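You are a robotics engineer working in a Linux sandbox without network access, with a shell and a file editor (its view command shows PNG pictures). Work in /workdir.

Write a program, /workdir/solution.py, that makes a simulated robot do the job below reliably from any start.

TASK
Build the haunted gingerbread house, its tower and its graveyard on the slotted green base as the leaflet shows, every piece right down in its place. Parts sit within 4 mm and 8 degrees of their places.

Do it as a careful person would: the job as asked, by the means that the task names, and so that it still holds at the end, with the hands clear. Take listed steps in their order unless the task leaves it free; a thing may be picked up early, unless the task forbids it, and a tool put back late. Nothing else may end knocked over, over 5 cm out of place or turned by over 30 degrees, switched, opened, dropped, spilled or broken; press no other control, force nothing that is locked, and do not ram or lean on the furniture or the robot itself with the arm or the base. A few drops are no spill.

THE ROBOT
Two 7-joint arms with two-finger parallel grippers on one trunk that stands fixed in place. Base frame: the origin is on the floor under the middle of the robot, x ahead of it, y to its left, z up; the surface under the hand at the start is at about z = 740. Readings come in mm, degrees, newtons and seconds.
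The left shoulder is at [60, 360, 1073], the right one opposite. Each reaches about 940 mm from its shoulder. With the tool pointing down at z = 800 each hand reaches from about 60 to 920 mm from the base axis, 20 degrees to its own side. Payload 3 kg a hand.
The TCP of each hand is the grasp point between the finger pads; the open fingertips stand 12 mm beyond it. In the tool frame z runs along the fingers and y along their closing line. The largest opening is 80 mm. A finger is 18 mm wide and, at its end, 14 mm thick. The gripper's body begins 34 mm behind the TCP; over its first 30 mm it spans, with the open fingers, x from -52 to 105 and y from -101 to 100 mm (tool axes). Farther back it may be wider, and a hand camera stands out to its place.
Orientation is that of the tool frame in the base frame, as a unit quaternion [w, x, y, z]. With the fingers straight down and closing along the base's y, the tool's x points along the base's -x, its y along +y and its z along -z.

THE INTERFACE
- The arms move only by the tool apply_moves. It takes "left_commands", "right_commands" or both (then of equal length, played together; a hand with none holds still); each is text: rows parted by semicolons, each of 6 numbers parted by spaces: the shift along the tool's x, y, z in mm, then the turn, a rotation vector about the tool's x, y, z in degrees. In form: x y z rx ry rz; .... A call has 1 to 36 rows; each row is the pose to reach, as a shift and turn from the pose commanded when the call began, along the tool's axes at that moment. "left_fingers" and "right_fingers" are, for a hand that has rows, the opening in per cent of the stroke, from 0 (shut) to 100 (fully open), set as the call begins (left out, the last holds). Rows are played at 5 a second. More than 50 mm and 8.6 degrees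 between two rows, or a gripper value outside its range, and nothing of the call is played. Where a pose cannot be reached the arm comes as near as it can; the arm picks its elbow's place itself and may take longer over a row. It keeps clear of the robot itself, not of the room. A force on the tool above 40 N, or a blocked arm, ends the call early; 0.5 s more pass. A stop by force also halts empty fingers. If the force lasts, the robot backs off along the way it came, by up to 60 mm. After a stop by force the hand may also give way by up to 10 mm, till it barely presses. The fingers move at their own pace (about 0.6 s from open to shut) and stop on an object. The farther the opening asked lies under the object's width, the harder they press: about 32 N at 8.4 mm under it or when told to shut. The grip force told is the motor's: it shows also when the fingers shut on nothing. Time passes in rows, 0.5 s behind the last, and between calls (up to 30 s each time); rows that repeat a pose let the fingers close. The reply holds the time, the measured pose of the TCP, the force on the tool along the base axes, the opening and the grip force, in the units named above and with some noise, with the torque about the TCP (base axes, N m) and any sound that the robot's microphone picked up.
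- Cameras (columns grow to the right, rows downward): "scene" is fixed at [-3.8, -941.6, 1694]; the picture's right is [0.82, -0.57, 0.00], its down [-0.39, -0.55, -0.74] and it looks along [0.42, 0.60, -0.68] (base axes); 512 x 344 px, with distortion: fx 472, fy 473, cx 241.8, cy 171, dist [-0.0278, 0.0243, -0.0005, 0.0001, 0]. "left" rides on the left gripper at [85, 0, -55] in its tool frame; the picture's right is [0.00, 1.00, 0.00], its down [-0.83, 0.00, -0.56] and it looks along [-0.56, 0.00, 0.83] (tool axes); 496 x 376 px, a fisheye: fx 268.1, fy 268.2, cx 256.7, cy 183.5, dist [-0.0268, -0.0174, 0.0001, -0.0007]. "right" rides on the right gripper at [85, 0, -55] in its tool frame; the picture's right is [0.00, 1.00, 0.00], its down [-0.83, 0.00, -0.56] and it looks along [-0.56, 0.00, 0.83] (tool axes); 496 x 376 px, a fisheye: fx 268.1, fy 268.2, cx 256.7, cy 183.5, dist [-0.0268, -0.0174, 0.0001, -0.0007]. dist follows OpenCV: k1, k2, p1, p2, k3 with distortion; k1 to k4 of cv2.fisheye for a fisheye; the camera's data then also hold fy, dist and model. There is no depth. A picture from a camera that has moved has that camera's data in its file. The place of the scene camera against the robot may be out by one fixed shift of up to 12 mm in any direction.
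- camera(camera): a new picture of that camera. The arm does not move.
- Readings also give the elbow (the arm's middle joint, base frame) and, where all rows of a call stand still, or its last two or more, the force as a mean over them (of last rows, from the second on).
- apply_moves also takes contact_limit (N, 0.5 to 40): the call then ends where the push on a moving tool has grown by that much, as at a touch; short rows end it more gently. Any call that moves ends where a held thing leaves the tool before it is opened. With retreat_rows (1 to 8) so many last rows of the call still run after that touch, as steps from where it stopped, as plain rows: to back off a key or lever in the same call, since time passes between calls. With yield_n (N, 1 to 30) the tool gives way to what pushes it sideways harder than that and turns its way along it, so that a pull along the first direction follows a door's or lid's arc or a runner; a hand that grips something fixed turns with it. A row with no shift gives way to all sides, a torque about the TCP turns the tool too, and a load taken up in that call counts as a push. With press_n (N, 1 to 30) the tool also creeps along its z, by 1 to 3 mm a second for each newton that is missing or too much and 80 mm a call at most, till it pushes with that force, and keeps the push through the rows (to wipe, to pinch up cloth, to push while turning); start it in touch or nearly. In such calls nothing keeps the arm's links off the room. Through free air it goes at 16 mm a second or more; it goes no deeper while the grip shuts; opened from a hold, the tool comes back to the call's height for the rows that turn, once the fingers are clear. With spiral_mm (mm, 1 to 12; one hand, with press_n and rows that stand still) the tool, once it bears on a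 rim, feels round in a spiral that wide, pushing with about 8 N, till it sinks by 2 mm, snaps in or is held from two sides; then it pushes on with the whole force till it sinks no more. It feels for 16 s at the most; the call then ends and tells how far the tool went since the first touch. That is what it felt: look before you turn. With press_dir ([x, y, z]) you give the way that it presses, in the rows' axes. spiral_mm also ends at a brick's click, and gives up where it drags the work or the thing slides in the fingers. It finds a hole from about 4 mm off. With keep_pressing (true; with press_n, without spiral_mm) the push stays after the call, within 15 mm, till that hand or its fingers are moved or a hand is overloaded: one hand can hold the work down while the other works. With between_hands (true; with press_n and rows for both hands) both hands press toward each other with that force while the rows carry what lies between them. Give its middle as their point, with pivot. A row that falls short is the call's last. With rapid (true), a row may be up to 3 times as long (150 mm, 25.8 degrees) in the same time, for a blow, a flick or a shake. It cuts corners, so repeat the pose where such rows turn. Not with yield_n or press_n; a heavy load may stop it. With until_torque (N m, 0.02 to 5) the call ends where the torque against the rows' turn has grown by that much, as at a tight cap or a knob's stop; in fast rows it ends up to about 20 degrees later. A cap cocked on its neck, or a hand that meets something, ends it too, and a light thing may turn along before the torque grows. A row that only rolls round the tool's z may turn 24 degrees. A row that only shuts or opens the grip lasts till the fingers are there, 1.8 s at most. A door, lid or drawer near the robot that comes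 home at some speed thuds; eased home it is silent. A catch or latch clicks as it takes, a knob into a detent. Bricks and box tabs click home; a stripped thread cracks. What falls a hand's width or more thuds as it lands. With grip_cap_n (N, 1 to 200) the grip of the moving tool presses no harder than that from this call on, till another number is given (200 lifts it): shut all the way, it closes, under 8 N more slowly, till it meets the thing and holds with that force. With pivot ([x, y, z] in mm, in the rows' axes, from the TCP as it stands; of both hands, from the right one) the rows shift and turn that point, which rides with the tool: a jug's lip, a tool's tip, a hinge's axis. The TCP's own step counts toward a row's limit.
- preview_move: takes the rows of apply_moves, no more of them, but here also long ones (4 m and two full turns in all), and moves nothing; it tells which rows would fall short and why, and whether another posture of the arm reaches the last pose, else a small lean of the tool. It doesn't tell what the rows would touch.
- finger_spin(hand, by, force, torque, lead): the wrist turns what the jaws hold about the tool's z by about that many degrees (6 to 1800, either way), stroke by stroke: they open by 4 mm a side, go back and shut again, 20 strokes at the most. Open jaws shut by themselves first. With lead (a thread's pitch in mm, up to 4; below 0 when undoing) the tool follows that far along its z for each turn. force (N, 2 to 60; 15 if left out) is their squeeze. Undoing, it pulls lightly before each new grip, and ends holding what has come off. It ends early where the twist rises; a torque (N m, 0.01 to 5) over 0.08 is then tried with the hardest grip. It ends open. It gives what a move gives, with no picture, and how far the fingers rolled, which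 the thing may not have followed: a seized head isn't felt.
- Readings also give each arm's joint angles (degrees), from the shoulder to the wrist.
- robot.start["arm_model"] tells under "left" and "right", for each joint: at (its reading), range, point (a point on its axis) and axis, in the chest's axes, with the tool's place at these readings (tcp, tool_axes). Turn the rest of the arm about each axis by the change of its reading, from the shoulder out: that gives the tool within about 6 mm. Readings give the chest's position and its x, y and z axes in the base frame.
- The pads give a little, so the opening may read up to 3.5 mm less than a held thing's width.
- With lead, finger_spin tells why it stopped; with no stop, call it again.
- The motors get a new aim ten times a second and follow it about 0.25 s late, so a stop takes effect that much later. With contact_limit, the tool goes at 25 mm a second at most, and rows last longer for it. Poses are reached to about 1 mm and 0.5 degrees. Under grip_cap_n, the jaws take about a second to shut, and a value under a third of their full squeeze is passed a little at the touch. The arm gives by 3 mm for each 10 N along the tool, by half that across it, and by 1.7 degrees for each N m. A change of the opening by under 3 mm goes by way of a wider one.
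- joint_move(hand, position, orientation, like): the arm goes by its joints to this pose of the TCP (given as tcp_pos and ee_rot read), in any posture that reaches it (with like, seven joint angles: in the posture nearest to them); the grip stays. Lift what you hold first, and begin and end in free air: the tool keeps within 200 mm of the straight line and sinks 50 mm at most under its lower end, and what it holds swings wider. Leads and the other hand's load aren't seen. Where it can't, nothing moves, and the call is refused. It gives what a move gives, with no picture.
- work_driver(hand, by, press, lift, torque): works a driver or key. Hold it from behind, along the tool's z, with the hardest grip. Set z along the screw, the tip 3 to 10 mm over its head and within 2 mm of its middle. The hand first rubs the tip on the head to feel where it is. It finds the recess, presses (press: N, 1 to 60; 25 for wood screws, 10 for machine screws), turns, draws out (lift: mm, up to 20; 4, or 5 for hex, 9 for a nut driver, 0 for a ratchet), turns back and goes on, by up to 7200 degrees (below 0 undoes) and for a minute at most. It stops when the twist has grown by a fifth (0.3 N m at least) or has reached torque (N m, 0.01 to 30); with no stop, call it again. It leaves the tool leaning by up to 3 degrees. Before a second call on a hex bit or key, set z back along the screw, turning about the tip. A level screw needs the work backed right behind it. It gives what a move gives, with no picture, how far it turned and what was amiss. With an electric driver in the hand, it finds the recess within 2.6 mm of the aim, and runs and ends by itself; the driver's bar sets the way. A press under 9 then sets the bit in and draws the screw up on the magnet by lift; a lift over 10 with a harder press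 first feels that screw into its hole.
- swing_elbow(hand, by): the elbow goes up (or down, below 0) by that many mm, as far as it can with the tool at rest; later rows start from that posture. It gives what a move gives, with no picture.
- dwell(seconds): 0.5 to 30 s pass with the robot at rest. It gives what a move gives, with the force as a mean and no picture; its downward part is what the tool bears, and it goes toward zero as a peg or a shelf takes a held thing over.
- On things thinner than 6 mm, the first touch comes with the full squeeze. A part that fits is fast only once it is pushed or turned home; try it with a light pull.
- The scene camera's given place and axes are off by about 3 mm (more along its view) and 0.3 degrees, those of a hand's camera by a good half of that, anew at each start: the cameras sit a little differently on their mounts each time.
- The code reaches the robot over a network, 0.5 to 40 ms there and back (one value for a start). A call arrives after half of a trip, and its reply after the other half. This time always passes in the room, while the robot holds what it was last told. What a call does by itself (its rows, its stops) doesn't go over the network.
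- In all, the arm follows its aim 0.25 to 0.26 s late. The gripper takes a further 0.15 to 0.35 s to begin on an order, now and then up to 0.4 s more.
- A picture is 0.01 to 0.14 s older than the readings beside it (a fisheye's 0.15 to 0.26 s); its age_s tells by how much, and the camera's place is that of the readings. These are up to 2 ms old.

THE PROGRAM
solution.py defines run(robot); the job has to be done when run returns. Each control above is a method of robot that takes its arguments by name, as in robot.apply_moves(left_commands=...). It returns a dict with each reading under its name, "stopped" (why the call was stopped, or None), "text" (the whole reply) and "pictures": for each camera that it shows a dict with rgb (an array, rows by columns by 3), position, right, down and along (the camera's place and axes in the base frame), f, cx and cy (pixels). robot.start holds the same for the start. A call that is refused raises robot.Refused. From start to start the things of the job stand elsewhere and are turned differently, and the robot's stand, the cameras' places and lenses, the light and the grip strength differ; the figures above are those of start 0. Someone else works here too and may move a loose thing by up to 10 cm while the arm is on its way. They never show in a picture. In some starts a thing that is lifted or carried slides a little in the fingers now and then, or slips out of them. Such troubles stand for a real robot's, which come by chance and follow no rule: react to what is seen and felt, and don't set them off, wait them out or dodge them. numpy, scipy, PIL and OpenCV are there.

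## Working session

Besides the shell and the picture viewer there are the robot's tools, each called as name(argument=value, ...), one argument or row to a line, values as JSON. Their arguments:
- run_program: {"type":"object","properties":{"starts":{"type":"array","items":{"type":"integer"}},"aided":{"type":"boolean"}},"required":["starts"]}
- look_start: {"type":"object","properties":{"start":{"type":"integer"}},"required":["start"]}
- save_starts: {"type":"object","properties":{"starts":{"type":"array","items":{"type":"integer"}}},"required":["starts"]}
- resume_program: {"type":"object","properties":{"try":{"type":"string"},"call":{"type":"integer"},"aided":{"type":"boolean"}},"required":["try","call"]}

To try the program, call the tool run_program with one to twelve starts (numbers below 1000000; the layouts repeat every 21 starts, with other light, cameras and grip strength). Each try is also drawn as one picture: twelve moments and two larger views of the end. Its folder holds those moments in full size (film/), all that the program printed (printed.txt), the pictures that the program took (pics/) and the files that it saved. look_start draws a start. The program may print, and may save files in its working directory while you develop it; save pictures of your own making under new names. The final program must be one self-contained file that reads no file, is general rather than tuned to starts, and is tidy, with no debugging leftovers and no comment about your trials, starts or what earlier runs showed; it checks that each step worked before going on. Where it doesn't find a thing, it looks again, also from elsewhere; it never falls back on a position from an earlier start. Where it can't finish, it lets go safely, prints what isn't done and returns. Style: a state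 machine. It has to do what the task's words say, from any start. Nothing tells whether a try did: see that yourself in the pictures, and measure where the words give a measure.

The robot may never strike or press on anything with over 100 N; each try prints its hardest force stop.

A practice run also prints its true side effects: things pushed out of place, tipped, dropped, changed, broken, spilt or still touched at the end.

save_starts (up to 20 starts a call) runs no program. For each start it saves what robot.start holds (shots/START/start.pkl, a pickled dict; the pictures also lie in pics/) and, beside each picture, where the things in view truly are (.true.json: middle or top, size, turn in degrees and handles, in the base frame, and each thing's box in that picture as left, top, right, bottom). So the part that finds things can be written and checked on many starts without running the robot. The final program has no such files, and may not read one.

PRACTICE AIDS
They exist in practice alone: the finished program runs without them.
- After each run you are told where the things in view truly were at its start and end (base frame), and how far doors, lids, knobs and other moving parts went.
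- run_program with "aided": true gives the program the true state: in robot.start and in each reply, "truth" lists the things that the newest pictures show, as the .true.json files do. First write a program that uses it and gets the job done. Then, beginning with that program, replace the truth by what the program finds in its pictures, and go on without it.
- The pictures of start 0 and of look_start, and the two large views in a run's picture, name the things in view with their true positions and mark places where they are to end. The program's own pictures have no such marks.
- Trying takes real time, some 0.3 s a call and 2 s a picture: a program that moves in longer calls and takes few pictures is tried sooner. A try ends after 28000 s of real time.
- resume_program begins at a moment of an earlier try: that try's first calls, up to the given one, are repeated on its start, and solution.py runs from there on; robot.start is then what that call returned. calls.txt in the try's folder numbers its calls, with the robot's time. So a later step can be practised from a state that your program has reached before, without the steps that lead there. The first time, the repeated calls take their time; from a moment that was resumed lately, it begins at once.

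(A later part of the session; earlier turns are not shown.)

```bash
cd /workdir; cat dev/src/30_arm.py dev/src/40_world.py
```

```text
# ----------------------------------------------------------------------------------------------
# The robot's body
# ----------------------------------------------------------------------------------------------

HANDS = ("left", "right")
OTHER = {"left": "right", "right": "left"}
STROKE = 80.0
DOWN = turn(y=180)
# The hand's camera in the tool's frame; its axes are the picture's right, down and line of sight.
LENS = pose_of((85, 0, -55), np.array([[0, 1, 0], [-0.8263, 0, -0.5632], [-0.5632, 0, 0.8263]]).T)

# Boxes (x, y, z ranges in the tool's frame): a finger, with y counted from its pad, and the hand.
FINGER = [((-9, 9), (0, 13.4), (-4.5, 12.4)), ((-10, 10), (8, 19.5), (-13, -4.5)), ((-10.5, 10.5), (10, 26), (-34, -13))]
PALM = [((-18, 18), (-96, 96), (-42, -34)), ((-22, 22), (-103, 103), (-78, -40)), ((-30, 30), (-103, 103), (-105, -78)),
        ((-52, -22), (-16, 16), (-82, -43)), ((74, 110), (-14, 14), (-80, -45)), ((28, 76), (-6, 6), (-97, -66)),
        ((-45, 45), (-45, 45), (-200, -100)), ((-24, 24), (-100, 100), (-146, -105))]
HAND_BALLS = np.array([(0, 0, -12, 30), (0, -72, -70, 45), (0, -25, -70, 48), (0, 25, -70, 48), (0, 72, -70, 45),
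                       (0, -40, -10, 28), (0, 40, -10, 28), (90, 0, -63, 26), (-35, 0, -62, 30), (0, 0, -140, 55),
                       (0, -72, -120, 36), (0, 72, -120, 36)], float)
# Balls that cover the forearm: how far each lies back from the wrist and towards the other arm, and its radius.
FOREARM_BALLS = np.array([(0, 0, 62), (0, 78, 64), (70, 75, 52), (100, 0, 52), (140, 62, 52), (200, 22, 68), (280, 0, 72)], float)
PAD_Z, TIP_Z, APPROACH, STAND_OFF, BERTH, SLACK = 4.0, 12.4, 40.0, 150.0, 42.0, 11.0
MIRROR = np.array([1, -1, 1])


def gripper_boxes(gap, sweep=0.0):
    """The low and high corners of the gripper's boxes, drawn out backwards by sweep."""
    finger = np.array(FINGER, float) + [[0], [gap / 2], [0]]
    boxes = np.sort(np.concatenate([finger, finger * MIRROR[:, None], PALM]), axis=2)
    return boxes[..., 0] - (0, 0, sweep), boxes[..., 1]


def box_depth(points, boxes):
    """How deep each point lies in the boxes (below zero: outside)."""
    low, high = boxes
    return np.minimum(points[:, None] - low, high - points[:, None]).min(2).max(1)


def box_skin(boxes, spacing, sweep=0.0):
    """Points on the outside of these boxes, drawn out backwards by sweep."""
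    low, high = np.array(boxes, float)[..., 0] - (0, 0, sweep), np.array(boxes, float)[..., 1]
    points = np.array([point for a, b in zip(low, high) for point in product(
        *(np.linspace(u, v, 1 + int(np.ceil((v - u) / spacing))) for u, v in zip(a, b)))])
    return points[box_depth(points, (low, high)) < 0.1]


FINGER_SKIN, PALM_SKIN = box_skin(FINGER, 4.5), box_skin(PALM[:6], 9)
WRIST_SKIN = box_skin(PALM[6:], 20)


@dataclass
class Grasps:
    """All grasps of a kind: the tool's poses in the part's frame by side and number, the part's
    width between the pads and the cost by number."""
    tools: np.ndarray
    widths: np.ndarray
    costs: np.ndarray


def pad_points(kind, heading, lean):
    """Where on the pads (x, z, cost) a hold may lie with the tool at this lean: in their middle; from the
    side also at their tips, and on a panel's rim at their corners, as a lying part needs."""
    points, tilt = [(0, PAD_Z, 0)], np.radians(90 - abs(lean))
    if kind.sides > 2 and 60 <= abs(lean) <= 150:
        points.append((0, PAD_Z + 4, 1.6))
    if kind.sides == 2 and kind.peg and heading == ALONG and 35 < abs(lean) < 145:
        inset = min(9, 1.2 / max(abs(np.sin(tilt)), 0.01))
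        points.append(((9 - inset) * np.sign(lean * tilt), TIP_Z - (2.4 - inset * abs(np.sin(tilt))) / np.cos(tilt),
                       2 + 3 * abs(tilt)))
    return points


@cache
def grasps_of(kind):
    """Each hold of the kind, with the tool leaning about the closing line as far as it can."""
    found = []
    leans = range(-180, 180, 15 if kind.sides == ROUND else 10)
    for (middle, heading, slant, cost), lean in product(kind.holds, leans):
        for x, z, price in pad_points(kind, heading, lean):
            tool = shift(*middle) @ turn(y=slant) @ turn(z=heading) @ turn(y=lean) @ DOWN @ shift(-x, 0, -z)
            skin = carry(inverse(tool), kind.shape.skin)
            pinched = skin[(np.abs(skin[:, [0, 2]] - (0, PAD_Z)) < 9).all(1), 1]
            if len(pinched) < 4:
                continue
            width, aside = np.ptp(pinched), (pinched.max() + pinched.min()) / 2
            if width < STROKE - 4 and box_depth(skin - (0, aside, 0), gripper_boxes(width + 3, APPROACH)).max() < -1:
                found.append((tool @ shift(y=aside), width, cost + price))
    tools, widths, costs = map(np.array, zip(*found))
    return Grasps(np.array([kind.twist(side) @ tools for side in range(kind.sides)]), widths, costs)


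def gripper_gaps(width, tools, widths):
    """The gaps between a gripper at the origin and one at each of these poses, as both come and go along their
    fingers and open these by the slack from their widths."""
    low, high = gripper_boxes(0, STAND_OFF)
    outward = np.outer(np.repeat([1, -1, 0], [len(FINGER), len(FINGER), len(PALM)]), (0, 1, 0))
    halves, middles = (high - low) / 2 + np.abs(outward) * SLACK / 4, (high + low) / 2 + outward * SLACK / 4
    theirs = tools[:, :3, :3].transpose(0, 2, 1)
    own = np.broadcast_to(np.eye(3), theirs.shape)
    axes = unit(np.concatenate([own, theirs, np.cross(own[:, :, None], theirs[:, None]).reshape(-1, 9, 3)], 1))
    here, there, own_reach, their_reach = map(np.float32, (
        axes @ (middles + outward * width / 2).T, axes @ carry(tools, middles + outward * widths[:, None, None] / 2).swapaxes(1, 2),
        np.abs(axes) @ halves.T, np.abs(axes @ tools[:, :3, :3]) @ halves.T))
    return (np.abs(here[..., None] - there[:, :, None]) - own_reach[..., None] - their_reach[:, :, None]).max(1).min((1, 2))


class Arm:
    """An arm's kinematics, from the robot's own description. Works on many postures at once. Its rival
    is the other arm when parked, as balls."""

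    def __init__(self, model, chest):
        self.at = np.array(model["at"], float)
        self.low, self.high = np.array(model["range"], float).T
        self.points = carry(chest, np.array(model["point"], float))
        self.axes = unit(np.array(model["axis"], float)) @ chest[:3, :3].T
        tool_axes = Rotation.from_matrix(np.array(model["tool_axes"], float).T).as_matrix()
        self.tool = chest @ pose_of(model["tcp"], tool_axes)
        self.shoulder = self.points[0]
        self.roll_sign = np.sign(self.axes[6] @ self.tool[:3, 2])
        self.home = self.solve((shift(370, 1.45 * self.shoulder[1], 1080) @ DOWN)[None])[0][0]
        self.trunk = np.array([(*(self.shoulder - (0, 0, drop)), 110) for drop in (0, 150, 300)])
        self.rival = None

    def forward(self, joints):
        """The tool's poses, and a point on each joint's axis with that axis."""
        moved = np.tile(np.eye(4), (len(joints), 1, 1))
        points, axes = [], []
        for point, axis, change in zip(self.points, self.axes, np.radians(joints - self.at).T):
            points.append(moved[:, :3, :3] @ point + moved[:, :3, 3])
            axes.append(moved[:, :3, :3] @ axis)
            cross = np.cross(np.eye(3), axis)
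            step = np.tile(np.eye(4), (len(joints), 1, 1))
            step[:, :3, :3] += np.sin(change)[:, None, None] * cross + (1 - np.cos(change))[:, None, None] * (cross @ cross)
            step[:, :3, 3] = point - step[:, :3, :3] @ point
            moved = moved @ step
        return moved @ self.tool, np.stack(points, 1), np.stack(axes, 1)

    def step_towards(self, joints, goals, ease):
        """One damped step towards the goals that also eases the elbow up. Returns joints and misses."""
        tools, points, axes = self.forward(joints)
        twist = Rotation.from_matrix(goals[:, :3, :3] @ tools[:, :3, :3].transpose(0, 2, 1)).as_rotvec()
        error = np.hstack([(goals[:, :3, 3] - tools[:, :3, 3]) / 300, twist])
        miss = np.linalg.norm(error, axis=1)
        error *= np.minimum(1, 0.4 / np.maximum(miss, 1e-9))[:, None]
        rates = np.concatenate([np.cross(axes, tools[:, None, :3, 3] - points) / 300, axes], 2)
        wish = -ease * np.radians(joints) * (0, 0, 1, 0, 0.3, 0, 0)
        stiffness = rates.transpose(0, 2, 1) @ rates + (1e-4 + 0.05 * miss ** 2)[:, None, None] * np.eye(6)
        wanted = error - (wish[:, None] @ rates)[:, 0]
        change = (rates @ np.linalg.solve(stiffness, wanted[..., None]))[..., 0] + wish
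        joints = joints + np.degrees(np.clip(change, -0.4, 0.4))
        joints[:, :6] = np.clip(joints[:, :6], self.low[:6] + (4, 4, 4, 24, 4, 6), self.high[:6] - 4)
        return joints, 300 * miss

    def solve(self, goals, joints=None):
        """An elbow-up posture for each goal, near the joints if given, and its strain (inf where the
        goal is out of reach)."""
        if not len(goals):
            return np.zeros((0, 7)), np.zeros(0)
        middle = (self.low[6] + self.high[6]) / 2
        if joints is None:
            reach = goals[:, :3, 3] - 200 * goals[:, :3, 2] - self.shoulder
            joints = np.tile([0.0, 25, 0, 105, 0, 50, 0], (len(goals), 1))
            joints[:, 0] = np.degrees(np.arctan2(reach[:, 1], reach[:, 0])) * np.sign(self.axes[0, 2])
            off = self.forward(joints)[0][:, :3, :3].transpose(0, 2, 1) @ goals[:, :3, :3]
            joints[:, 6] = self.roll_sign * np.degrees(np.arctan2(off[:, 1, 0] - off[:, 0, 1], off[:, 0, 0] + off[:, 1, 1]))
            for _ in range(14):
                joints, _ = self.step_towards(joints, goals, 0.3)
            joints[:, 6] = (joints[:, 6] - middle + 180) % 360 - 180 + middle
        for _ in range(8):
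            joints, miss = self.step_towards(joints, goals, 0.0)
        return joints, np.where(miss < 0.5, self.strain(joints), np.inf)

    def strain(self, joints):
        """A cost for postures near full stretch, near a straight wrist or near a joint's end."""
        room = np.minimum(joints - self.low, self.high - joints)
        cost = (np.maximum(0, 62 - joints[:, 3]) / 20) ** 2 + (np.maximum(0, 22 - joints[:, 5]) / 16) ** 2
        cost += ((np.maximum(0, 30 - room) / 20) ** 2 * (1, 1, 1, 0.3, 1, 0, 1)).sum(1) + (joints[:, 4] / 150) ** 2
        return np.where((room[:, 6] > 7) & (joints[:, 3] > 37), cost, np.inf)

    def balls(self, joints):
        """Balls (x, y, z, radius) that cover the arm, from the upper arm to the wrist."""
        tools, points, axes = self.forward(joints)
        elbow, wrist, axes = points[:, 3], points[:, 4], axes * np.sign(self.shoulder[1])
        chain = [((self.shoulder + elbow) / 2, 80), (elbow, 95)]
        chain += [(wrist + back * axes[:, 4] - inward * axes[:, 5], radius) for back, inward, radius in FOREARM_BALLS]
        chain += [(tools[:, :3, 3] - back * tools[:, :3, 2], radius) for back, radius in ((207, 55), (250, 50))]
        return np.stack([np.column_stack([middle, np.full(len(tools), radius)]) for middle, radius in chain], 1)

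    def all_balls(self, joints):
        """Balls that cover the arm and its hand."""
        hand = np.tile(HAND_BALLS, (len(joints), 1, 1))
        hand[..., :3] = carry(self.forward(joints)[0], HAND_BALLS[:, :3])
        return np.concatenate([self.balls(joints), hand], 1)


def arms_of(start):
    """The two arms, from the robot's first reading."""
    chest = pose_of(start["chest position"], np.array(start["chest axes"]).T)
    arms = {hand: Arm(start["arm_model"][hand], chest) for hand in HANDS}
    for hand, arm in arms.items():
        arms[OTHER[hand]].rival = arm.all_balls(arm.home[None])[0] + (0, 0, 0, BERTH)
    return arms


def ball_gap(sets, balls):
    """The gap between each set of balls and these balls."""
    return (np.linalg.norm(sets[..., None, :3] - balls[:, :3], axis=-1) - sets[..., None, 3] - balls[:, 3]).min((-1, -2))


# ----------------------------------------------------------------------------------------------
# What is on the table
# ----------------------------------------------------------------------------------------------

@dataclass(eq=False)
class Thing:
    """Something on the table. Its pose is None while it has not been seen, and doubt is how far
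    that pose may be out. A seated part has its tab or peg in a slot or hole; faced is how
    clearly its marks have been seen; a fallen part may lie anyhow. What is no part always stands at
    its level. Misgrips are the tool's poses at which it could not be picked up, and stopovers
    counts how often it has been let go short of its place."""
    name: str
    shape: Shape
    kind: Kind = None
    pose: np.ndarray = None
    doubt: float = 0.0
    seated: bool = False
    level: float = None
    faced: float = 0.0
    fallen: bool = False
    misgrips: list = field(default_factory=list)
    stopovers: int = 0

    @property
    def middle(self):
        return carry(self.pose, self.shape.middle)


def laid_on(heights, points, poses):
    """The poses moved up or down until one of the points, given in their frames, touches these heights."""
    points, poses = carry(poses, points), poses.copy()
    poses[..., 2, 3] += (heights(points) - points[..., 2]).max(-1)
    return poses


class World:
    """The things and places of the job, and the path along which the base has yet to be drawn."""

    def __init__(self):
        self.path = []
        self.base, self.bench = Thing("base", BASE, level=BASE_Z), Thing("bench", BENCH, level=RACK_Z)
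        self.leaflet = Thing("leaflet", LEAFLET, doubt=4, level=TABLE_Z)
        self.places = leaflet_places()
        self.racks = [Place(0, name, shift(x, y), "bench") for name, x, y in RACK_SLOTS + RACK_HOLES]
        self.parts = [Thing(place.kind, KINDS[place.kind].shape, KINDS[place.kind]) for place in self.places]

    def seen(self, *but):
        things = [self.base, self.bench, self.leaflet] + self.parts
        return [thing for thing in things if thing.pose is not None and thing not in but]

    def copy(self):
        things = [self.base, self.bench, self.leaflet] + self.parts
        return deepcopy(self, {id(fixed): fixed for thing in things for fixed in (thing.shape, thing.kind)})

    def open_places(self):
        return [place for place in self.places if place.part is None]

    def spare_parts(self, kind=None):
        """The parts, of this kind if one is named, that are not yet in a place of the leaflet."""
        return [part for part in self.parts
                if kind in (None, part.name) and all(place.part is not part for place in self.places)]

    def fill(self, place, part):
        """Notes that the part stands in this place, where it has been seen but upright and right down."""
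        goal = self.goal(place)
        heading = yaw_of(part.pose)
        if part.kind.sides != ROUND and part.kind.peg:
            heading = yaw_of(goal) + 360 / part.kind.sides * round((heading - yaw_of(goal)) * part.kind.sides / 360)
        place.part, part.pose = part, shift(*part.pose[:2, 3], goal[2, 3]) @ turn(z=heading)

    def reopen(self, part):
        """Notes that the part is not in a place, and so neither is what rests on it."""
        for place in self.places:
            if place.part is part:
                place.part = None
                for above in self.places:
                    if above.part and above.rests_on(place):
                        self.reopen(above.part)

    def below(self, place):
        """The place of the part that has the socket for this one, if a part has."""
        return next((other for other in self.places if other.kind == place.on), None)

    def covering_parts(self):
        """The parts that still rest on one that has to be placed anew, the topmost first."""
        places = self.open_places()
        return [part for place in places[::-1] if any(place.rests_on(other) for other in places)
                for part in self.spare_parts(place.kind)
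                if part.pose is not None and np.linalg.norm((part.pose - self.goal(place))[:3, 3]) < 35]

    def ground(self, place):
        """The base or the bench, whichever bears this place."""
        return self.base if place.step else self.bench

    def goal(self, place):
        """The pose that the part of this place is to have, as things stand now."""
        below = self.below(place)
        if below is None:
            return self.ground(place).pose @ place.pose
        goal = self.goal(below) @ place.pose
        if below.part is not None:
            goal[:2, 3] = (below.part.pose @ place.pose)[:2, 3]
            if place.on == "roof":
                goal = goal @ turn(z=(yaw_of(below.part.pose) - yaw_of(goal) + 45) % 90 - 45)
        return goal

    def floor(self, points):
        """The height of the table, mat, rack or base under each point."""
        height = np.full(points.shape[:-1], TABLE_Z)
        for slab in (self.bench, self.base):
            for solid in slab.shape.solids if slab.pose is not None else ():
                local, low, high = carry(inverse(slab.pose), points), solid.corners.min(0), solid.corners.max(0)
                over = ((local[..., :2] > low[:2]) & (local[..., :2] < high[:2])).all(-1)
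                height[over] = np.maximum(height[over], slab.pose[2, 3] + high[2])
        return height

    def is_open_table(self, points):
        """Which points are over the table where a part can lie, so not on, under or behind the leaflet."""
        over = TABLE_TOP.outside(carry(inverse(self.bench.pose), points)) < 0
        return over & (self.leaflet.pose is None or LEAFLET_SHADE.outside(carry(inverse(self.leaflet.pose), points)) > 0)

    def laid_down(self, shape, poses):
        return laid_on(self.floor, shape.corners, poses)

    def sockets(self, part):
        """The free slots and holes of the racks and the base in which the part can stand."""
        others = [other.pose[:3, 3] for other in self.seen(part) if other.kind]
        return [place for place in self.racks + self.places
                if place.on in ("base", "bench") and part.kind.fits(KINDS[place.kind].peg)
                and all(np.linalg.norm(other - self.goal(place)[:3, 3]) > 20 for other in others)]

    def borne_by(self, ground):
        """The parts that are seated on the base, or those on the bench."""
        seated = [part for part in self.seen() if part.seated]
        over = [np.abs(carry(inverse(self.base.pose), part.pose[:3, 3])) < BASE.corners.max(0) for part in seated]
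        return [part for part, (x, y, _) in zip(seated, over) if (x and y) == (ground is self.base)]

    def put_ground(self, ground, pose):
        """Gives the base or the bench a new pose; what is seated on it goes along."""
        for part in self.borne_by(ground):
            part.pose = pose @ inverse(ground.pose) @ part.pose
        ground.pose = pose


@lru_cache(maxsize=64)
def heights_of(shape, pose_bytes, doubt):
    """The shape's top as seen from above, on a millimetre grid, and that grid's first corner."""
    pose = np.frombuffer(pose_bytes).reshape(4, 4)
    corners, ceiling = carry(pose, shape.corners)[:, :2], 2000.0
    low, high = np.floor(corners.min(0) - doubt).astype(int), np.ceil(corners.max(0) + doubt).astype(int) + 1
    grid = np.mgrid[low[0]:high[0], low[1]:high[1]].reshape(2, -1).T
    eyes = carry(inverse(pose), np.column_stack([grid, np.full(len(grid), ceiling)]))
    depth = np.min([solid.entry(eyes, -pose[2:3, :3]) for solid in shape.solids], axis=0)
    heights = np.maximum(ceiling - depth, 0).reshape(high - low).astype(np.float32)
    return cv2.dilate(heights, cv2.getStructuringElement(cv2.MORPH_ELLIPSE, (2 * doubt + 1,) * 2)), low


class Terrain:
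    """The heights of the table and of these things on it, to keep the robot clear of them."""
    CORNER, CELLS, MARGINS = np.array([200, -850]), np.array([1050, 1600]), (0, 1, 2, 3, 5, 7, 10, 14, 20)

    def __init__(self, things, level=TABLE_Z):
        heights = np.full(self.CELLS, 4 * level, np.int16)
        for thing in things:
            patch, low = heights_of(thing.shape, thing.pose.tobytes(), round(thing.doubt))
            (x, y), (width, depth) = np.clip(low - self.CORNER, 0, self.CELLS - patch.shape), patch.shape
            heights[x:x + width, y:y + depth] = np.maximum(heights[x:x + width, y:y + depth], 4 * patch)
        self.layers = [heights]
        for margin in range(1, self.MARGINS[-1] + 1):
            heights = cv2.dilate(heights, cv2.getStructuringElement(cv2.MORPH_CROSS if margin % 2 else cv2.MORPH_RECT, (3, 3)))
            if margin in self.MARGINS:
                self.layers.append(heights)

    def cells(self, points):
        return tuple(np.moveaxis(np.clip(np.rint(points[..., :2] - self.CORNER).astype(int), 0, self.CELLS - 1), -1, 0))

    def heights(self, points):
        return self.layers[0][self.cells(points)] / 4

    def room(self, points):
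        """For each set of points (the last two axes), its distance from the terrain, up to 20 mm."""
        sets = points.reshape(-1, *points.shape[-2:])
        which, number = np.nonzero(sets[..., 2] < self.layers[0].max() / 4 + self.MARGINS[-1])
        near = sets[which, number]
        x, y = self.cells(near)
        each, doubtful = np.full(len(near), -np.inf), np.arange(len(near))
        for margin, layer in zip(self.MARGINS[::-1], self.layers[::-1]):
            doubtful = doubtful[each[doubtful] < margin]
            above = near[doubtful, 2] - layer[x[doubtful], y[doubtful]] / 4
            each[doubtful] = np.maximum(each[doubtful], np.minimum(margin, above))
        room = np.full(len(sets), float(self.MARGINS[-1]))
        np.minimum.at(room, which, each)
        return room.reshape(points.shape[:-2])

    def finger_room(self, tools, gaps):
        finger = FINGER_SKIN + np.multiply.outer(np.broadcast_to(gaps, len(tools)) / 2, (0, 1, 0))[:, None]
        return self.room(carry(tools, np.concatenate([finger, finger * MIRROR], 1)))

    def arm_room(self, tools, balls):
        """The room around the hand, less its fingers, and around the arm."""
        under = (balls[:, :, None, :3] + balls[:, :, None, 3:] * UNDERSIDE).reshape(-1, balls.shape[1] * len(UNDERSIDE), 3)
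        return np.min([self.room(carry(tools, PALM_SKIN)) - 3.5, self.room(carry(tools, WRIST_SKIN)) - 7,
                       self.room(under) - 5], axis=0)


UNDERSIDE = np.vstack([[(0, 0, -1)]] + [np.column_stack([circle(np.cos(dip), 10), np.full(10, -np.sin(dip))])
                                        for dip in (0, 0.5, 1)])


# ----------------------------------------------------------------------------------------------
# How to take hold of a part and where to put it
# ----------------------------------------------------------------------------------------------

@dataclass
class Stances:
    """An arm at a part in one pose, for every grasp (by side and number): the tool's pose, the
    posture, and the cost and the fingers' opening for picking the part up and for letting it go."""
    tools: np.ndarray
    joints: np.ndarray
    pick_cost: np.ndarray
    pick_opening: np.ndarray
    put_cost: np.ndarray
    put_opening: np.ndarray


def crowding(room):
    """The cost of having so little room."""
    return np.where(room > 0.4, (np.maximum(0, 7 - room) / 3.5) ** 2, np.inf)


def taking_costs(kind, grasp, width):
    """The cost of each grasp (by side and number) for taking a part over from a hand that holds it with this one."""
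    grasps = grasps_of(kind)
    tools = inverse(grasp) @ grasps.tools
    angles = angle_between(tools[..., :3, 2], UP)
    costs = np.where((angles > 70) & (angles < 170), grasps.costs / 2 + (np.maximum(0, angles - 120) / 40) ** 2, np.inf)
    live = np.isfinite(costs)
    costs[live] += crowding(gripper_gaps(width, tools[live], np.broadcast_to(grasps.widths, live.shape)[live]) - 2)
    return costs


@cache
def passing_costs(kind):
    """The taking costs for each grasp of the kind's first side."""
    grasps = grasps_of(kind)
    return np.array([taking_costs(kind, *grasp) + cost / 2 for *grasp, cost in zip(grasps.tools[0], grasps.widths, grasps.costs)])


def stances(terrain, arm, grasps, pose, seated):
    tools, sides = (pose @ grasps.tools).reshape(-1, 4, 4), len(grasps.tools)
    widths = np.tile(grasps.widths, sides)
    lean = angle_between(tools[:, :3, 2], -UP)
    cost = np.where(lean < 86, np.tile(grasps.costs, sides) / 2 + (lean / 55) ** 2 + (np.maximum(0, lean - 62) / 10) ** 2, np.inf)
    if not seated:
        slant = np.degrees(np.arcsin(np.abs(tools[:, 2, 1]).clip(0, 1)))
        cost += np.where(slant < 30, (slant / 12) ** 2, np.inf)
    joints, room = np.zeros((len(tools), 7)), np.zeros(len(tools))
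    live = np.isfinite(cost)
    joints[live], strain = arm.solve(tools[live])
    cost[live] += np.maximum(strain, arm.solve(shift(z=APPROACH) @ tools[live], joints[live])[1])
    live = np.isfinite(cost)
    balls = arm.balls(joints[live])
    room[live] = np.minimum(terrain.arm_room(tools[live], balls), terrain.arm_room(tools[live] @ shift(z=-APPROACH), balls))
    live &= room > 0
    live[live] = ball_gap(arm.all_balls(joints[live]), arm.rival) > 45
    tables = []
    for slacks in (((18, 0), (11, 0.4), (7, 1.2)), ((10, 0), (6, 0.3), (3.5, 0.8))):
        costs = np.full((len(slacks), len(tools)), np.inf)
        openings = np.minimum(STROKE, widths + np.array(slacks)[:, :1])
        for n, (_, price) in enumerate(slacks):
            rooms = [terrain.finger_room(tools[live] @ shift(z=-back), gaps[live]) + 1.5
                     for back, gaps in ((0, widths), (0, openings[n]), (APPROACH / 2, openings[n]))]
            tight = np.where(np.min(rooms, axis=0) > 2, np.min(rooms + [room[live]], axis=0), 0)
            costs[n, live] = cost[live] + price + crowding(tight)
        tables += [costs.min(0), openings[costs.argmin(0), np.arange(len(tools))]]
    return Stances(*(table.reshape(sides, -1, *table.shape[1:]) for table in [tools, joints] + tables))
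```

```bash
cd /workdir; cat dev/src/45_plan.py
```

```text
@dataclass
class Leg:
    """One carrying of a part: where it is let go, what each twist there costs later, and by how many of its
    sides it is turned there; the hand, the grasp and its width; and the posture and the opening for picking
    it up or, once it is held, for letting it go; and the seating into which the fingers tip it as they close, if they do.
    If it is let go into the other hand, that hand's leg is the next. If the grasp has no width, the part is dragged."""
    cost: float
    part: Thing
    place: Place
    later: np.ndarray
    twist: int
    hand: str
    grasp: np.ndarray
    width: float
    joints: np.ndarray
    opening: float
    seating: int
    next: object = None


def gripped_pose(part, seating):
    return part.kind.seatings(part.pose)[seating] if seating else part.pose


def cheapest(legs):
    """The cheapest of these legs; None if none of them can be gone."""
    return min((leg for leg in legs if leg and leg.cost < np.inf), key=lambda leg: leg.cost, default=None)


FACED, WELL_FACED = 0.35, 1.2


def heading_costs(part):
    """The cost of each twist at the part's place, for showing another side than the leaflet does."""
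    kind = part.kind
    return (20 if kind.faces == 1 else 3) * (part.faced > FACED) * (np.arange(kind.sides) % (kind.sides // kind.faces) > 0)


# Points all over the bench and beside it, and a round patch of points about one.
SITES = np.array(list(product(range(-465, 466, 15), range(-120, 121, 15), [0])), float)
PATCH = np.vstack([[0, 0], circle(0.5, 6), circle(1, 12)]) @ np.eye(2, 3)
# Poses over the bench at which the hands may meet; x points from the left one to the right one.
MEETINGS = np.array([shift(x, y, z) @ turn(z=heading) @ turn(x=roll) for x, y, z, heading, roll in product(
    (-260, -190, 0, 190, 260), (-100, -20), (90, 140, 210), (-30, 0, 30), range(0, 360, 30))])
# Ways to drag a part, and turns of a tool that presses on it.
DRAGS = np.array([shift(*way) for length in (25, 50, 80) for way in circle(length, 12)])
PRESSINGS = np.array([turn(z=heading) @ turn(*lean * way) @ DOWN for heading in range(0, 360, 30)
                      for lean, ways in ((0, 1), (20, 4), (40, 4)) for way in circle(1, ways)])


class Ways:
    """The ways in which a part can be carried from where it is, or from another seating in its socket."""
    STOPOVER, HANDOVER = 3.0, 5.0

    def __init__(self, world, arms, part, seating=0):
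        self.world, self.arms, self.part, self.seating, self.barred = world, arms, part, seating, []
        self.terrain, self.grasps = Terrain(world.seen(part)), grasps_of(part.kind)

    @cached_property
    def start(self):
        """The stances at the part as it is, with a price on those that are like a misgrip."""
        start = self.at(gripped_pose(self.part, self.seating), self.part.seated)
        for here, tool in product(start, self.part.misgrips):
            alike = np.linalg.norm(here.tools[..., :3, 3] - tool[:3, 3], axis=-1) < 9
            alike &= (np.abs(here.tools[..., :3, 1] @ tool[:3, 1]) > 0.9) & (here.tools[..., :3, 2] @ tool[:3, 2] > 0.9)
            here.pick_cost += 1.5 * alike
        return start

    def pick_cost(self):
        return min(here.pick_cost.min() for here in self.start)

    def at(self, pose, seated=True):
        return [stances(self.terrain, self.arms[hand], self.grasps, pose, seated) for hand in HANDS]

    def costs(self, start, end):
        """The cost of each way between two poses: by the twist at the end, hand, side and number."""
        return np.array([[here.pick_cost + np.roll(there.put_cost, -twist, 0) for here, there in zip(start, end)]
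                         for twist in range(self.part.kind.sides)])

    def pick_leg(self, costs, place, later=None, twist=0):
        """The leg that begins with the cheapest of these grasps (by hand, side and number)."""
        hand, side, number = np.unravel_index(costs.argmin(), costs.shape)
        here = self.start[hand]
        return Leg(costs.min(), self.part, place, later, twist, HANDS[hand], self.grasps.tools[side, number],
                   self.grasps.widths[number], here.joints[side, number],
                   min(STROKE, here.pick_opening[side, number] + 25 * bool(self.seating)), self.seating)

    def leg(self, place, end, later):
        """The best leg to this place, given what each twist there costs later."""
        costs = self.costs(self.start, end) + np.reshape(later, (-1, 1, 1, 1))
        twist = costs.min((1, 2, 3)).argmin()
        return self.pick_leg(costs[twist], place, later, twist)

    def passed(self, costs):
        """Given what each grasp (by hand, side and number) costs from then on, the same if the other hand first takes over."""
        return np.array([[(passing_costs(self.part.kind) + np.roll(taken, -side, 0)).min((1, 2)) for side in range(len(taken))]
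                         for taken in costs[::-1]]) + self.HANDOVER + self.part.stopovers

    def handover(self, costs):
        """The best leg into the other hand, given what each grasp costs from then on."""
        return self.pick_leg(self.passed(costs) + [here.pick_cost for here in self.start], Place(0, self.part.name, None, "air"))

    def by_other_hand(self, ends):
        """The first leg of the best way to one of these ends (a place, the stances there and what each twist there
        costs later) on which the part is passed from hand to hand once or twice."""
        costs = np.full((len(HANDS), *self.grasps.tools.shape[:2]), np.inf)
        for place, stances, later in ends:
            for twist, price in enumerate(later if place not in self.barred else ()):
                costs = np.minimum(costs, [np.roll(there.put_cost, -twist, 0) + price for there in stances])
        return self.handover(np.minimum(costs, self.passed(costs)))

    def rests(self):
        """Places on level, free patches beside the base and its path where the part can be laid, in each way and heading."""
        world, part = self.world, self.part
        patches = carry(world.bench.pose, SITES[:, None] + max(26, 0.8 * part.shape.radius) * PATCH)
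        patches[..., 2] = world.floor(patches) + 20
        middles = patches[:, 0]
        free = (np.ptp(patches[..., 2], axis=1) == 0) & (self.terrain.room(patches) > 19)
        free &= cdist(middles, [pose[:3, 3] for pose in [world.base.pose, *world.path]]).min(1) > 190
        nearest = np.min([np.linalg.norm(middles - other.middle, axis=1) for other in world.seen(part)], axis=0)
        merits = np.minimum(nearest, 130) - 0.2 * np.linalg.norm(middles - part.middle, axis=1) - 0.2 * middles[:, 0]
        for _ in range(2):
            if free.any():
                middle = middles[free][merits[free].argmax()]
                free &= np.linalg.norm(middles - middle, axis=1) > 100
                for tilt, heading in product(part.kind.rests[bool(part.kind.peg):], range(0, 360, 60)):
                    pose = shift(*middle) @ turn(z=heading) @ turn(x=tilt) @ shift(*-part.shape.middle)
                    yield Place(0, part.name, inverse(world.bench.pose) @ world.laid_down(part.shape, pose), "bench", False)

    def stopover(self, stop, end, later):
        """A socket, the stances there and, by the part's twist there, the least cost of taking it on to the end."""
        middle = self.at(self.world.goal(stop))
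        costs = self.costs(middle, end).min((1, 2, 3))
        least = np.array([np.min(costs + np.roll(later, -twist)) for twist in range(len(later))])
        return stop, middle, least + self.STOPOVER + self.part.stopovers + (stop.on == "base")

    def first_leg(self, place):
        """The first leg of the best way to this place of the leaflet, if there is one. If the direct way is hard, the
        part may be gripped anew in a socket on the way, or be passed from hand to hand once or twice."""
        end, later = self.at(self.world.goal(place)), heading_costs(self.part)
        ends = [(place, end, later)]
        best = cheapest([self.leg(*ends[0])])
        if max(self.pick_cost(), min(there.put_cost.min() for there in end)) == np.inf:
            return None
        if not best or best.cost > 6 + self.part.stopovers:
            ends += [self.stopover(stop, end, later) for stop in self.world.sockets(self.part)]
            best = cheapest(self.leg(*each) for each in ends)
        if not best or best.cost > 9 + self.part.stopovers:
            best = cheapest([best, self.by_other_hand(ends)])
        return best

    def shelves(self, places):
        """These places as ends, each with the cost of picking the part up there again."""
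        middles = [(place, self.at(self.world.goal(place), place.socket)) for place in places]
        return [(place, middle, np.full(self.part.kind.sides, min(there.pick_cost.min() for there in middle)))
                for place, middle in middles]

    def leg_aside(self):
        """The first leg that puts the part aside where it is handy, in a rack if that can be; None if there is none."""
        ends = self.shelves(socket for socket in self.world.sockets(self.part) if socket.on == "bench")
        return (cheapest(self.leg(*end) for end in ends) or cheapest([self.part.stopovers < 6 and self.by_other_hand(ends)])
                or cheapest(self.leg(*end) for end in self.shelves(self.rests())))

    def drag_ends(self):
        """The poses to which the part can slide freely, and not towards the table's edge, each after its cost."""
        world, part = self.world, self.part
        skin, ends = carry(part.pose, part.shape.skin[::3]), []
        for drag in DRAGS:
            points = skin + np.linspace(0, drag[:3, 3], 12)[:, None]
            sunk = (self.terrain.heights(points) > points[..., 2] + 2).sum(1)
            first, last = carry(inverse(world.bench.pose), points.mean(1))[[0, -1], 1]
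            if sunk.max() == sunk[0] and last > min(first, -110):
                end = drag @ part.pose
                cost = min(there.pick_cost.min() for there in self.at(world.laid_down(part.shape, end), False))
                ends.append((min(cost, 15) + sunk[-1] + np.linalg.norm(drag[:3, 3]) / 40, end))
        return sorted(ends, key=lambda end: end[0])

    def drag(self):
        """The leg on which the fingertips, pressed on top of the part, slide it to where it is easier to grip."""
        part, terrain, gap = self.part, self.terrain, 4.0
        top = np.append(part.middle[:2], Terrain([part]).heights(part.middle))
        edges = np.sign(PRESSINGS[:, 2, :3].round(3)) * (9, 15, TIP_Z)
        tools = shift(*top) @ PRESSINGS @ np.array([shift(*edge) for edge in edges])
        grasps, legs = inverse(part.pose) @ tools, []
        for price, end in self.drag_ends():
            stops = [tools, tools @ shift(z=-APPROACH), (part.pose + end) / 2 @ grasps, end @ grasps]
            for hand, arm in self.arms.items():
                joints, costs = arm.solve(tools)[0], price + angle_between(tools[:, :3, 2], -UP) / 15
                for poses in stops:
                    postures, strains = arm.solve(poses, joints)
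                    rooms = np.minimum(terrain.finger_room(poses, gap), terrain.arm_room(poses, arm.balls(postures)))
                    costs += (strains + crowding(rooms)) / 2
                place = Place(0, part.name, inverse(self.world.bench.pose) @ end, "bench", False)
                best = costs.argmin()
                legs.append(Leg(costs[best], part, place, None, 0, hand, grasps[best], 0, joints[best], gap, 0))
        return cheapest(legs)


class WaysOn(Ways):
    """The ways in which the part of a leg can be carried on as it sits in the hand, but not to the barred places."""

    def __init__(self, body, leg, barred):
        super().__init__(body.world, body.arms, leg.part)
        self.last, self.barred, self.joints = leg, barred, body.joints(leg.hand)
        self.grasp = inverse(body.loads[leg.hand][1])
        tools = np.array([[leg.part.kind.twist(side) @ self.grasp] for side in range(leg.part.kind.sides)])
        self.held = Grasps(tools, np.array([leg.width]), np.zeros(1))

    def pick_cost(self):
        return 0.0

    def leg(self, place, _, later):
        """The leg to this place. If the fingers would touch down before the part, it is let go a little high."""
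        last = self.last
        for rise in (0, 3.5):
            end = stances(self.terrain, self.arms[last.hand], self.held, shift(z=rise) @ self.world.goal(place), place.socket)
            if np.isfinite(end.put_cost[:, 0] + later).any():
                break
        costs = end.put_cost[:, 0] + later + np.linalg.norm((end.joints[:, 0] - self.joints) * JOINT_WEIGHTS, axis=1) / 150
        twist = np.argmin(costs + 2 * (place is last.place) * (np.arange(len(costs)) != last.twist))
        return replace(last, cost=np.inf if place in self.barred else costs[twist], place=place, later=later, twist=twist,
                       grasp=self.grasp, joints=end.joints[twist, 0], opening=end.put_opening[twist, 0], next=None)

    def meeting(self, grasps):
        """The best pose for the part while the hands hold it with these grasps, its cost, and by hand the postures
        there and a stand-off away."""
        world, shape = self.world, self.part.shape
        across = Rotation.align_vectors([grasps["left"][:3, 2] - grasps["right"][:3, 2]], [(1, 0, 0)])[0]
        poses = world.bench.pose @ MEETINGS @ inverse(pose_of(shape.middle, across.as_matrix()))
        costs = (MEETINGS[:, 2, 3] - MEETINGS[:, 1, 3]) / 60 + 3 * (world.floor(carry(poses, shape.middle[None])[:, 0]) == BASE_Z)
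        costs += crowding(self.terrain.room(carry(poses, shape.corners)) - 13)
        postures = {}
        for hand, grasp in grasps.items():
            arm, tools = self.arms[hand], poses @ grasp
            near = arm.solve(tools)[0]
            for back in (0, STAND_OFF):
                postures[hand, back], strains = arm.solve(tools @ shift(z=-back), near)
                rooms = self.terrain.arm_room(tools @ shift(z=-back), arm.balls(postures[hand, back]))
                costs += strains + crowding(rooms - 6) + (angle_between(tools[:, :3, 2], -UP) / 75) ** 2
        costs += np.linalg.norm((postures[self.last.hand, 0] - self.joints) * JOINT_WEIGHTS, axis=1) / 100
        return poses[costs.argmin()], costs.min(), {key: joints[costs.argmin()] for key, joints in postures.items()}

    def handover(self, costs):
        last, giver, taker = self.last, self.last.hand, OTHER[self.last.hand]
        costs = costs[HANDS.index(taker)] + taking_costs(self.part.kind, self.grasp, last.width)
        for side, number in zip(*np.unravel_index(np.argsort(costs, axis=None)[:5], costs.shape)):
            grasp, width = self.grasps.tools[side, number], self.grasps.widths[number]
            pose, cost, postures = self.meeting({giver: self.grasp, taker: grasp})
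            if cost < np.inf:
                leg = replace(last, cost=costs[side, number] + self.HANDOVER + self.part.stopovers, twist=0, grasp=self.grasp,
                              place=Place(0, self.part.name, inverse(self.world.bench.pose) @ pose, "air"),
                              joints=postures[giver, 0], opening=min(STROKE, last.width + SLACK))
                return replace(leg, next=replace(leg, hand=taker, grasp=grasp, width=width, joints=postures[taker, STAND_OFF],
                                                 opening=min(STROKE, width + SLACK)))
        return None


def best_leg(world, arms, place):
    """The first leg for filling this place with one of the parts seen, if there is one. A panel that is just out
    of reach is tipped towards the hand in its slot."""
    parts = [part for part in world.spare_parts(place.kind) if part.pose is not None]
    there = [part for part in parts if np.linalg.norm((part.pose - world.goal(place))[:3, 3]) < 25]
    return (cheapest(Ways(world, arms, part).first_leg(place) for part in there or parts)
            or cheapest(Ways(world, arms, part, seating).first_leg(place) for part in there or parts if part.seated
                        for seating in range(1, len(part.kind.seatings(part.pose)))))


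def freeing_leg(world, arms, place):
    """A leg that brings a loose part for this place into the open, for want of a way to take it there."""
    loose = [part for part in world.spare_parts(place.kind) if part.pose is not None and not part.seated]
    return cheapest(ways.leg_aside() or ways.drag() for ways in (Ways(world, arms, part) for part in loose))


def rehearsal(world):
    """Fills the open places of a copy of the world one by one, yielding the copy and the place before each."""
    world = world.copy()
    for place in world.open_places():
        yield world, place
        place.part = world.spare_parts(place.kind)[0]
        place.part.pose, place.part.seated, place.part.doubt = world.goal(place), True, 0


def within_reach(world, arms):
    """Whether the hands can let every part go at its place with ease, as the base now stands."""
    world = world.copy()
    for part in world.spare_parts():
        part.pose = None
    for later, place in rehearsal(world):
        terrain, grasps = Terrain(later.seen()), grasps_of(KINDS[place.kind])
        if all(stances(terrain, arm, grasps, later.goal(place), True).put_cost.min() > 7 for arm in arms.values()):
            return False
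    return True


def shut_in(world, arms):
    """The loose parts that will be much harder to pick up in their turn than they are now."""
    parts = []
    for later, place in rehearsal(world):
        part = later.spare_parts(place.kind)[0]
        now = world.parts[later.parts.index(part)]
        if part.pose is not None and not part.seated and (cost := Ways(later, arms, part).pick_cost()) > 3.5:
            parts += [now] * bool(cost > Ways(world, arms, now).pick_cost() + 2)
    return parts


# ----------------------------------------------------------------------------------------------
# Sliding the base to where the hands can reach all of it
# ----------------------------------------------------------------------------------------------

BASE_RIM = np.unique(BASE.edges["at"][:, :2].round(), axis=0) @ np.eye(2, 3) - 7.5 * UP
BASE_SPOTS = np.array(list(product(range(-54, 55, 3), range(-141, 61, 3), [BASE_Z - RACK_Z])))


def base_path(world):
    """Close poses that lead the base, as clear of the racks as can be, to between them and square to the
    bench. The path is empty if the base is there already, or if it would jam."""
    terrain = Terrain([world.bench] + world.borne_by(world.bench) + [world.leaflet] * (world.leaflet.pose is not None))
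    start = inverse(world.bench.pose) @ world.base.pose
    spots, strides = np.array([shift(*spot) for spot in BASE_SPOTS]), cdist(BASE_SPOTS, BASE_SPOTS, "sqeuclidean")
    costs, trail = cdist([start[:3, 3]], BASE_SPOTS, "sqeuclidean")[0], []
    for heading in yaw_of(start) * np.linspace(1.1, -0.3, 80).clip(0, 1):
        poses, totals = world.bench.pose @ spots @ turn(z=heading), costs + strides
        rooms = terrain.room(carry(poses, BASE_RIM))
        costs = totals.min(1) + np.maximum(0, 9 - rooms) ** 4 + np.maximum(0, poses[:, 0, 3] - 780)
        trail.append((poses, rooms, totals.argmin(1)))
    wish = 0, min(-15, 700 - world.bench.pose[0, 3]), 0
    spot, path = (costs + 4 * cdist([wish], BASE_SPOTS, "sqeuclidean")[0]).argmin(), []
    for poses, rooms, before in trail[::-1]:
        if rooms[spot] < 1:
            return []
        path, spot = [poses[spot]] + path, before[spot]
    return [] if is_near(world.base.pose, path[-1], 12, 4) else path


def next_stroke(world):
    """The first stretch of the base's path, short enough for the wall that draws it to stay in its slot."""
    return list(takewhile(lambda pose: is_near(world.base.pose, pose, 70, 15), world.path)) or world.path[:1]


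def handle_leg(world, arms, place):
    """The leg on which the side wall in this place, gripped low by its ends, draws the base by one stroke."""
    ways = Ways(world, arms, place.part)
    ends = ways.at(next_stroke(world)[-1] @ inverse(world.base.pose) @ place.part.pose)
    for here, there in zip(ways.start, ends):
        fit_for_it = (ways.grasps.widths > 2 * PANEL) & (np.abs(there.joints - here.joints)[..., 6] < 150)
        here.pick_cost += np.where(fit_for_it, ways.grasps.tools[0, :, 2, 3] / 5, np.inf)
    return cheapest([ways.leg(place, ends, np.array([0, np.inf]))])


def swept_parts(world):
    """The loose parts that the base would touch on its path."""
    return [part for part in world.spare_parts() if part.pose is not None and not part.seated
            and Terrain([part]).room(carry(np.array(world.path), BASE_RIM)).min() < 5]
```

```bash
cd /workdir; cat dev/src/50_body.py; cat dev/build.py; ls runs | tail -30
```

```text
# ----------------------------------------------------------------------------------------------
# Moving the arms
# ----------------------------------------------------------------------------------------------

class Setback(Exception):
    """A step did not go as meant."""


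ROW_SHIFT, ROW_TURN, CALL_ROWS = 45.0, 8.0, 36
SHORT = "the arm fell short"
JOINT_WEIGHTS = np.array([1.6, 1.4, 1.0, 1.0, 0.6, 0.6, 0.35])
DETOURS = np.array([(-back, 0, up) for back in (0, 50, 130, 250) for up in (0, 30, 70, 120, 180, 260)][1:], float)


def between(start, goal, step=ROW_SHIFT, swing=ROW_TURN):
    """Poses on the straight way from start to goal, a row apart; the last is the goal."""
    distance, angle = apart(start, goal)
    shares = np.linspace(0, 1, 1 + max(1, int(np.ceil(max(distance / step, angle / swing)))))[1:]
    spin = rotation_vector(start[:3, :3].T @ goal[:3, :3])
    return [shift(*(share * (goal - start)[:3, 3])) @ start @ turn(*(share * spin)) for share in shares]


def as_rows(start, poses):
    steps = inverse(start) @ np.array(poses)
    rows = np.hstack([steps[:, :3, 3], rotation_vector(steps[:, :3, :3])])
    return "; ".join(" ".join(f"{value:.3f}" for value in row) for row in rows)


class Body:
    """The robot with its newest readings, what each hand holds (a part and its pose in the tool), and
    each hand's drift: the move from where it reads as being to where its camera last showed it to be."""

    def __init__(self, robot, world):
        self.robot, self.world, self.reading = robot, world, robot.start
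        self.arms = arms_of(robot.start)
        self.loads, self.drifts = {hand: None for hand in HANDS}, {hand: np.eye(4) for hand in HANDS}

    def tool(self, hand):
        w, x, y, z = self.reading[f"{hand}_ee_rot"]
        return self.drifts[hand] @ pose_of(self.reading[f"{hand}_tcp_pos"], Rotation.from_quat([x, y, z, w]).as_matrix())

    def joints(self, hand):
        return self.arms[hand].solve(self.tool(hand)[None], np.array([self.reading[f"{hand}_joint angles"]]))[0][0]

    def gap(self, hand):
        return self.reading[f"{hand}_finger_gap"]

    def balls(self, hand):
        """Balls that cover this arm, with the berth that the robot gives it; also its load and their way down."""
        balls = self.arms[hand].all_balls(self.joints(hand)[None])[0] + (0, 0, 0, BERTH)
        if self.loads[hand]:
            part, in_tool = self.loads[hand]
            balls = np.vstack([balls, [*carry(self.tool(hand) @ in_tool, part.shape.middle), part.shape.radius]])
            balls = np.vstack([balls, balls - (0, 0, APPROACH, 0)])
        return balls

    def place_loads(self):
        """Notes in the world where the parts in the hands now are."""
        for hand, load in self.loads.items():
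            if load:
                load[0].pose = self.tool(hand) @ load[1]

    def terrain(self, level=TABLE_Z):
        return Terrain(self.world.seen(*(load[0] for load in self.loads.values() if load)), level)

    def play(self, hand, poses, opening=None, **options):
        """Takes the tool through these poses. Returns why it was stopped, if it was."""
        poses = list(poses)
        while poses:
            start = self.tool(hand)
            turns = np.linalg.norm(rotation_vector(start[:3, :3].T @ np.array(poses)[:CALL_ROWS - 1, :3, :3]), axis=1)
            count = max(1, (np.maximum.accumulate(turns) < 150).sum())
            call, poses = between(start, poses[0])[:-1][:1] + poses[:count], poses[count:]
            orders = {f"{hand}_commands": as_rows(start, call), **options}
            if opening is not None:
                orders[f"{hand}_fingers"], opening = float(np.clip(100 * opening / STROKE, 0, 100)), None
            self.reading = self.robot.apply_moves(**orders)
            if self.reading["stopped"]:
                return self.reading["stopped"]
            if apart(self.tool(hand), call[-1])[0] > 25:
                return SHORT
        return None

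    def slide(self, hand, goal, step=ROW_SHIFT, **options):
        """A straight move."""
        return self.play(hand, between(self.tool(hand), goal, step), **options)

    def settle(self, hand, goal, within):
        """Small moves until the tool reads as being at the goal."""
        for _ in range(3):
            if is_near(self.tool(hand), goal, within, 2 * within):
                break
            self.slide(hand, goal, 15)

    def fingers(self, hand, opening):
        self.play(hand, [self.tool(hand)], opening)

    def rest(self):
        self.reading = self.robot.dwell(seconds=0.5)

    def room_along(self, hand, postures, terrain, others, gaps):
        """The room around the arm, its load and its hand, with each of these gaps, at each posture."""
        arm = self.arms[hand]
        tools, balls = arm.forward(postures)[0], arm.all_balls(postures)
        rooms = [terrain.arm_room(tools, arm.balls(postures)) + 2, ball_gap(balls, others) - 10,
                 ball_gap(balls[:, -len(HAND_BALLS):], arm.trunk) - 10, *(terrain.finger_room(tools, gap) for gap in gaps)]
        if self.loads[hand]:
            part, in_tool = self.loads[hand]
            rooms.append(terrain.room(carry(tools @ in_tool, part.shape.skin[::2])))
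        return np.min(rooms, axis=0)

    def route(self, hand, goal, terrain, gaps):
        """Legs of close postures that lead to the goal posture through free air, with a load low and over the
        bench; None if there are none."""
        arm, others = self.arms[hand], self.balls(OTHER[hand])
        ends = np.array([self.joints(hand), goal])
        end_tools = arm.forward(ends)[0]
        end_rooms = self.room_along(hand, ends, terrain, others, gaps)
        nodes = [ends, [arm.home, np.r_[arm.home[:6], ends[0, 6]], np.r_[arm.home[:6], ends[1, 6]]]]
        for joints, tool in zip(ends, end_tools):
            postures, strain = arm.solve(np.array([shift(*way) @ tool for way in DETOURS]), np.tile(joints, (len(DETOURS), 1)))
            nodes.append(postures[np.isfinite(strain)])
        nodes = np.concatenate(nodes)

        def is_free(postures):
            away = np.linalg.norm(arm.forward(postures)[0][:, None, :3, 3] - end_tools[:, :3, 3], axis=2)
            wanted = np.minimum(14, (np.minimum(end_rooms, 10) - 1.5 + 0.08 * np.maximum(0, away - 40)).min(1))
            return self.room_along(hand, postures, terrain, others, gaps) >= wanted

        def leg(a, b):
            return np.linspace(nodes[a], nodes[b], 2 + int(np.linalg.norm((nodes[a] - nodes[b]) * JOINT_WEIGHTS) / 1.5))

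        nodes = nodes[is_free(nodes) | (np.arange(len(nodes)) < 2)]
        lengths = 8 + np.linalg.norm((nodes[:, None] - nodes) * JOINT_WEIGHTS, axis=2)
        if self.loads[hand]:
            _, y, z = carry(inverse(self.world.bench.pose), arm.forward(nodes)[0][:, :3, 3]).T
            lengths += np.maximum(0, z) / 5 + 2 * np.maximum(0, -120 - y)
        checked = set()
        for _ in range(400):
            before = dijkstra(lengths, indices=1, return_predecessors=True)[1]
            if before[0] < 0:
                return None
            path = [0]
            while path[-1] != 1:
                path.append(before[path[-1]])
            for a, b in zip(path, path[1:]):
                if (a, b) not in checked and not is_free(leg(a, b)).all():
                    lengths[a, b] = lengths[b, a] = 0
                    break
                checked.add((a, b))
            else:
                return [leg(a, b) for a, b in zip(path, path[1:])]
        return None

    def travel(self, hand, goal, opening=None, may_park=True):
        """Takes the arm to this posture through free air, moving the other arm away if need be."""
        terrain, gaps = self.terrain(), np.unique(np.linspace(self.gap(hand), opening or self.gap(hand), 3).round())
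        crowded = ball_gap(self.arms[hand].all_balls(goal[None]), self.balls(OTHER[hand]))[0] < 20
        may_park &= not (self.is_parked(OTHER[hand]) or self.loads[OTHER[hand]])
        legs = None if crowded and may_park else self.route(hand, goal, terrain, gaps)
        if legs is None and may_park:
            self.park(OTHER[hand], goal is not self.arms[hand].home and not self.loads[hand])
            legs, may_park = self.route(hand, goal, terrain, gaps), False
        if legs is None:
            raise Setback(f"no free way for the {hand} arm")
        stopped = self.follow(hand, legs, terrain, gaps, opening)
        if stopped == SHORT and may_park:
            self.park(OTHER[hand], False)
            self.travel(hand, goal, opening, False)
        elif stopped:
            raise Setback(f"the {hand} arm was stopped on its way: {stopped}")

    def follow(self, hand, legs, terrain, gaps, opening):
        """Takes the arm along a route, and sets its fingers where they first have room. Returns why it was stopped, if it was."""
        for leg in legs:
            rooms = self.room_along(hand, leg, terrain, self.balls(OTHER[hand]), gaps)
            free = grey_opening(rooms, 5) > 15
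            cuts = [0, *np.nonzero(free[1:] != free[:-1])[0] + 1, len(leg) - 1]
            for first, last in zip(cuts, cuts[1:]):
                stretch = slice(first, last + 1)
                if opening and rooms[first] > 8:
                    self.fingers(hand, opening)
                    opening = None
                stopped = self.swing(hand, leg[stretch]) if free[first] else self.creep(hand, leg[stretch], rooms[stretch])
                if stopped:
                    return stopped
        if opening:
            self.fingers(hand, opening)
        return None

    def creep(self, hand, postures, rooms):
        """Takes the tool through the poses of these postures, the slower the less room it has."""
        tools, poses = self.arms[hand].forward(postures)[0], [self.tool(hand)]
        for tool, beyond, pace in zip(tools, tools[1:], np.clip(rooms[1:] / 18, 0.4, 1)):
            if not is_near(poses[-1], beyond, pace * ROW_SHIFT, pace * ROW_TURN):
                poses += between(poses[-1], tool)
        return self.play(hand, poses[1:] + between(poses[-1], tools[-1]))

    def swing(self, hand, postures):
        """Takes the arm by its joints along a line of postures, which keeps its elbow where it is meant to be."""
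        tools = self.arms[hand].forward(postures)[0]
        places = tools[:, :3, 3]
        strays = places - np.linspace(places[0], places[-1], len(places))
        if np.linalg.norm(strays, axis=1).max() > 100 or strays[:, 2].min() < -30:
            half = len(postures) // 2
            return self.swing(hand, postures[:half + 1]) or self.swing(hand, postures[half:])
        goal = inverse(self.drifts[hand]) @ tools[-1]
        x, y, z, w = Rotation.from_matrix(goal[:3, :3]).as_quat().tolist()
        try:
            self.reading = self.robot.joint_move(hand=hand, position=goal[:3, 3].tolist(), orientation=[w, x, y, z],
                                                 like=postures[-1].tolist())
        except self.robot.Refused:
            return self.creep(hand, postures, np.full(len(postures), 18.0))
        return self.reading["stopped"] or (SHORT if apart(self.tool(hand), tools[-1])[0] > 25 else None)

    def is_parked(self, hand):
        return np.linalg.norm(self.tool(hand)[:3, 3] - self.arms[hand].forward(self.arms[hand].home[None])[0][0, :3, 3]) < 30

    def park(self, hand, may_park=True):
        if not self.is_parked(hand):
            self.travel(hand, self.arms[hand].home, may_park=may_park)


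import glob,sys
src=''.join(open(f).read() for f in sorted(glob.glob('/workdir/dev/src/*.py'))).rstrip()+'\n'
open('/workdir/dev/sol.py','w').write(src)
if len(sys.argv)>1:
    extra=''.join('\n\n'+open(f'/workdir/dev/{a}.py').read() for a in sys.argv[1:] if a!='final')
    open('/workdir/solution.py','w').write(src+extra)
026_start150
026_start151
026_start155
026_start159
026_start160
026_start163
026_start166
026_start167
027_start150
028_start150
029_start150
030_start210
030_start211
030_start212
030_start215
030_start216
030_start217
030_start219
030_start226
030_start229
031_start229
032_start234
032_start240
032_start241
032_start242
032_start245
032_start246
032_start248
032_start249
032_start250
```

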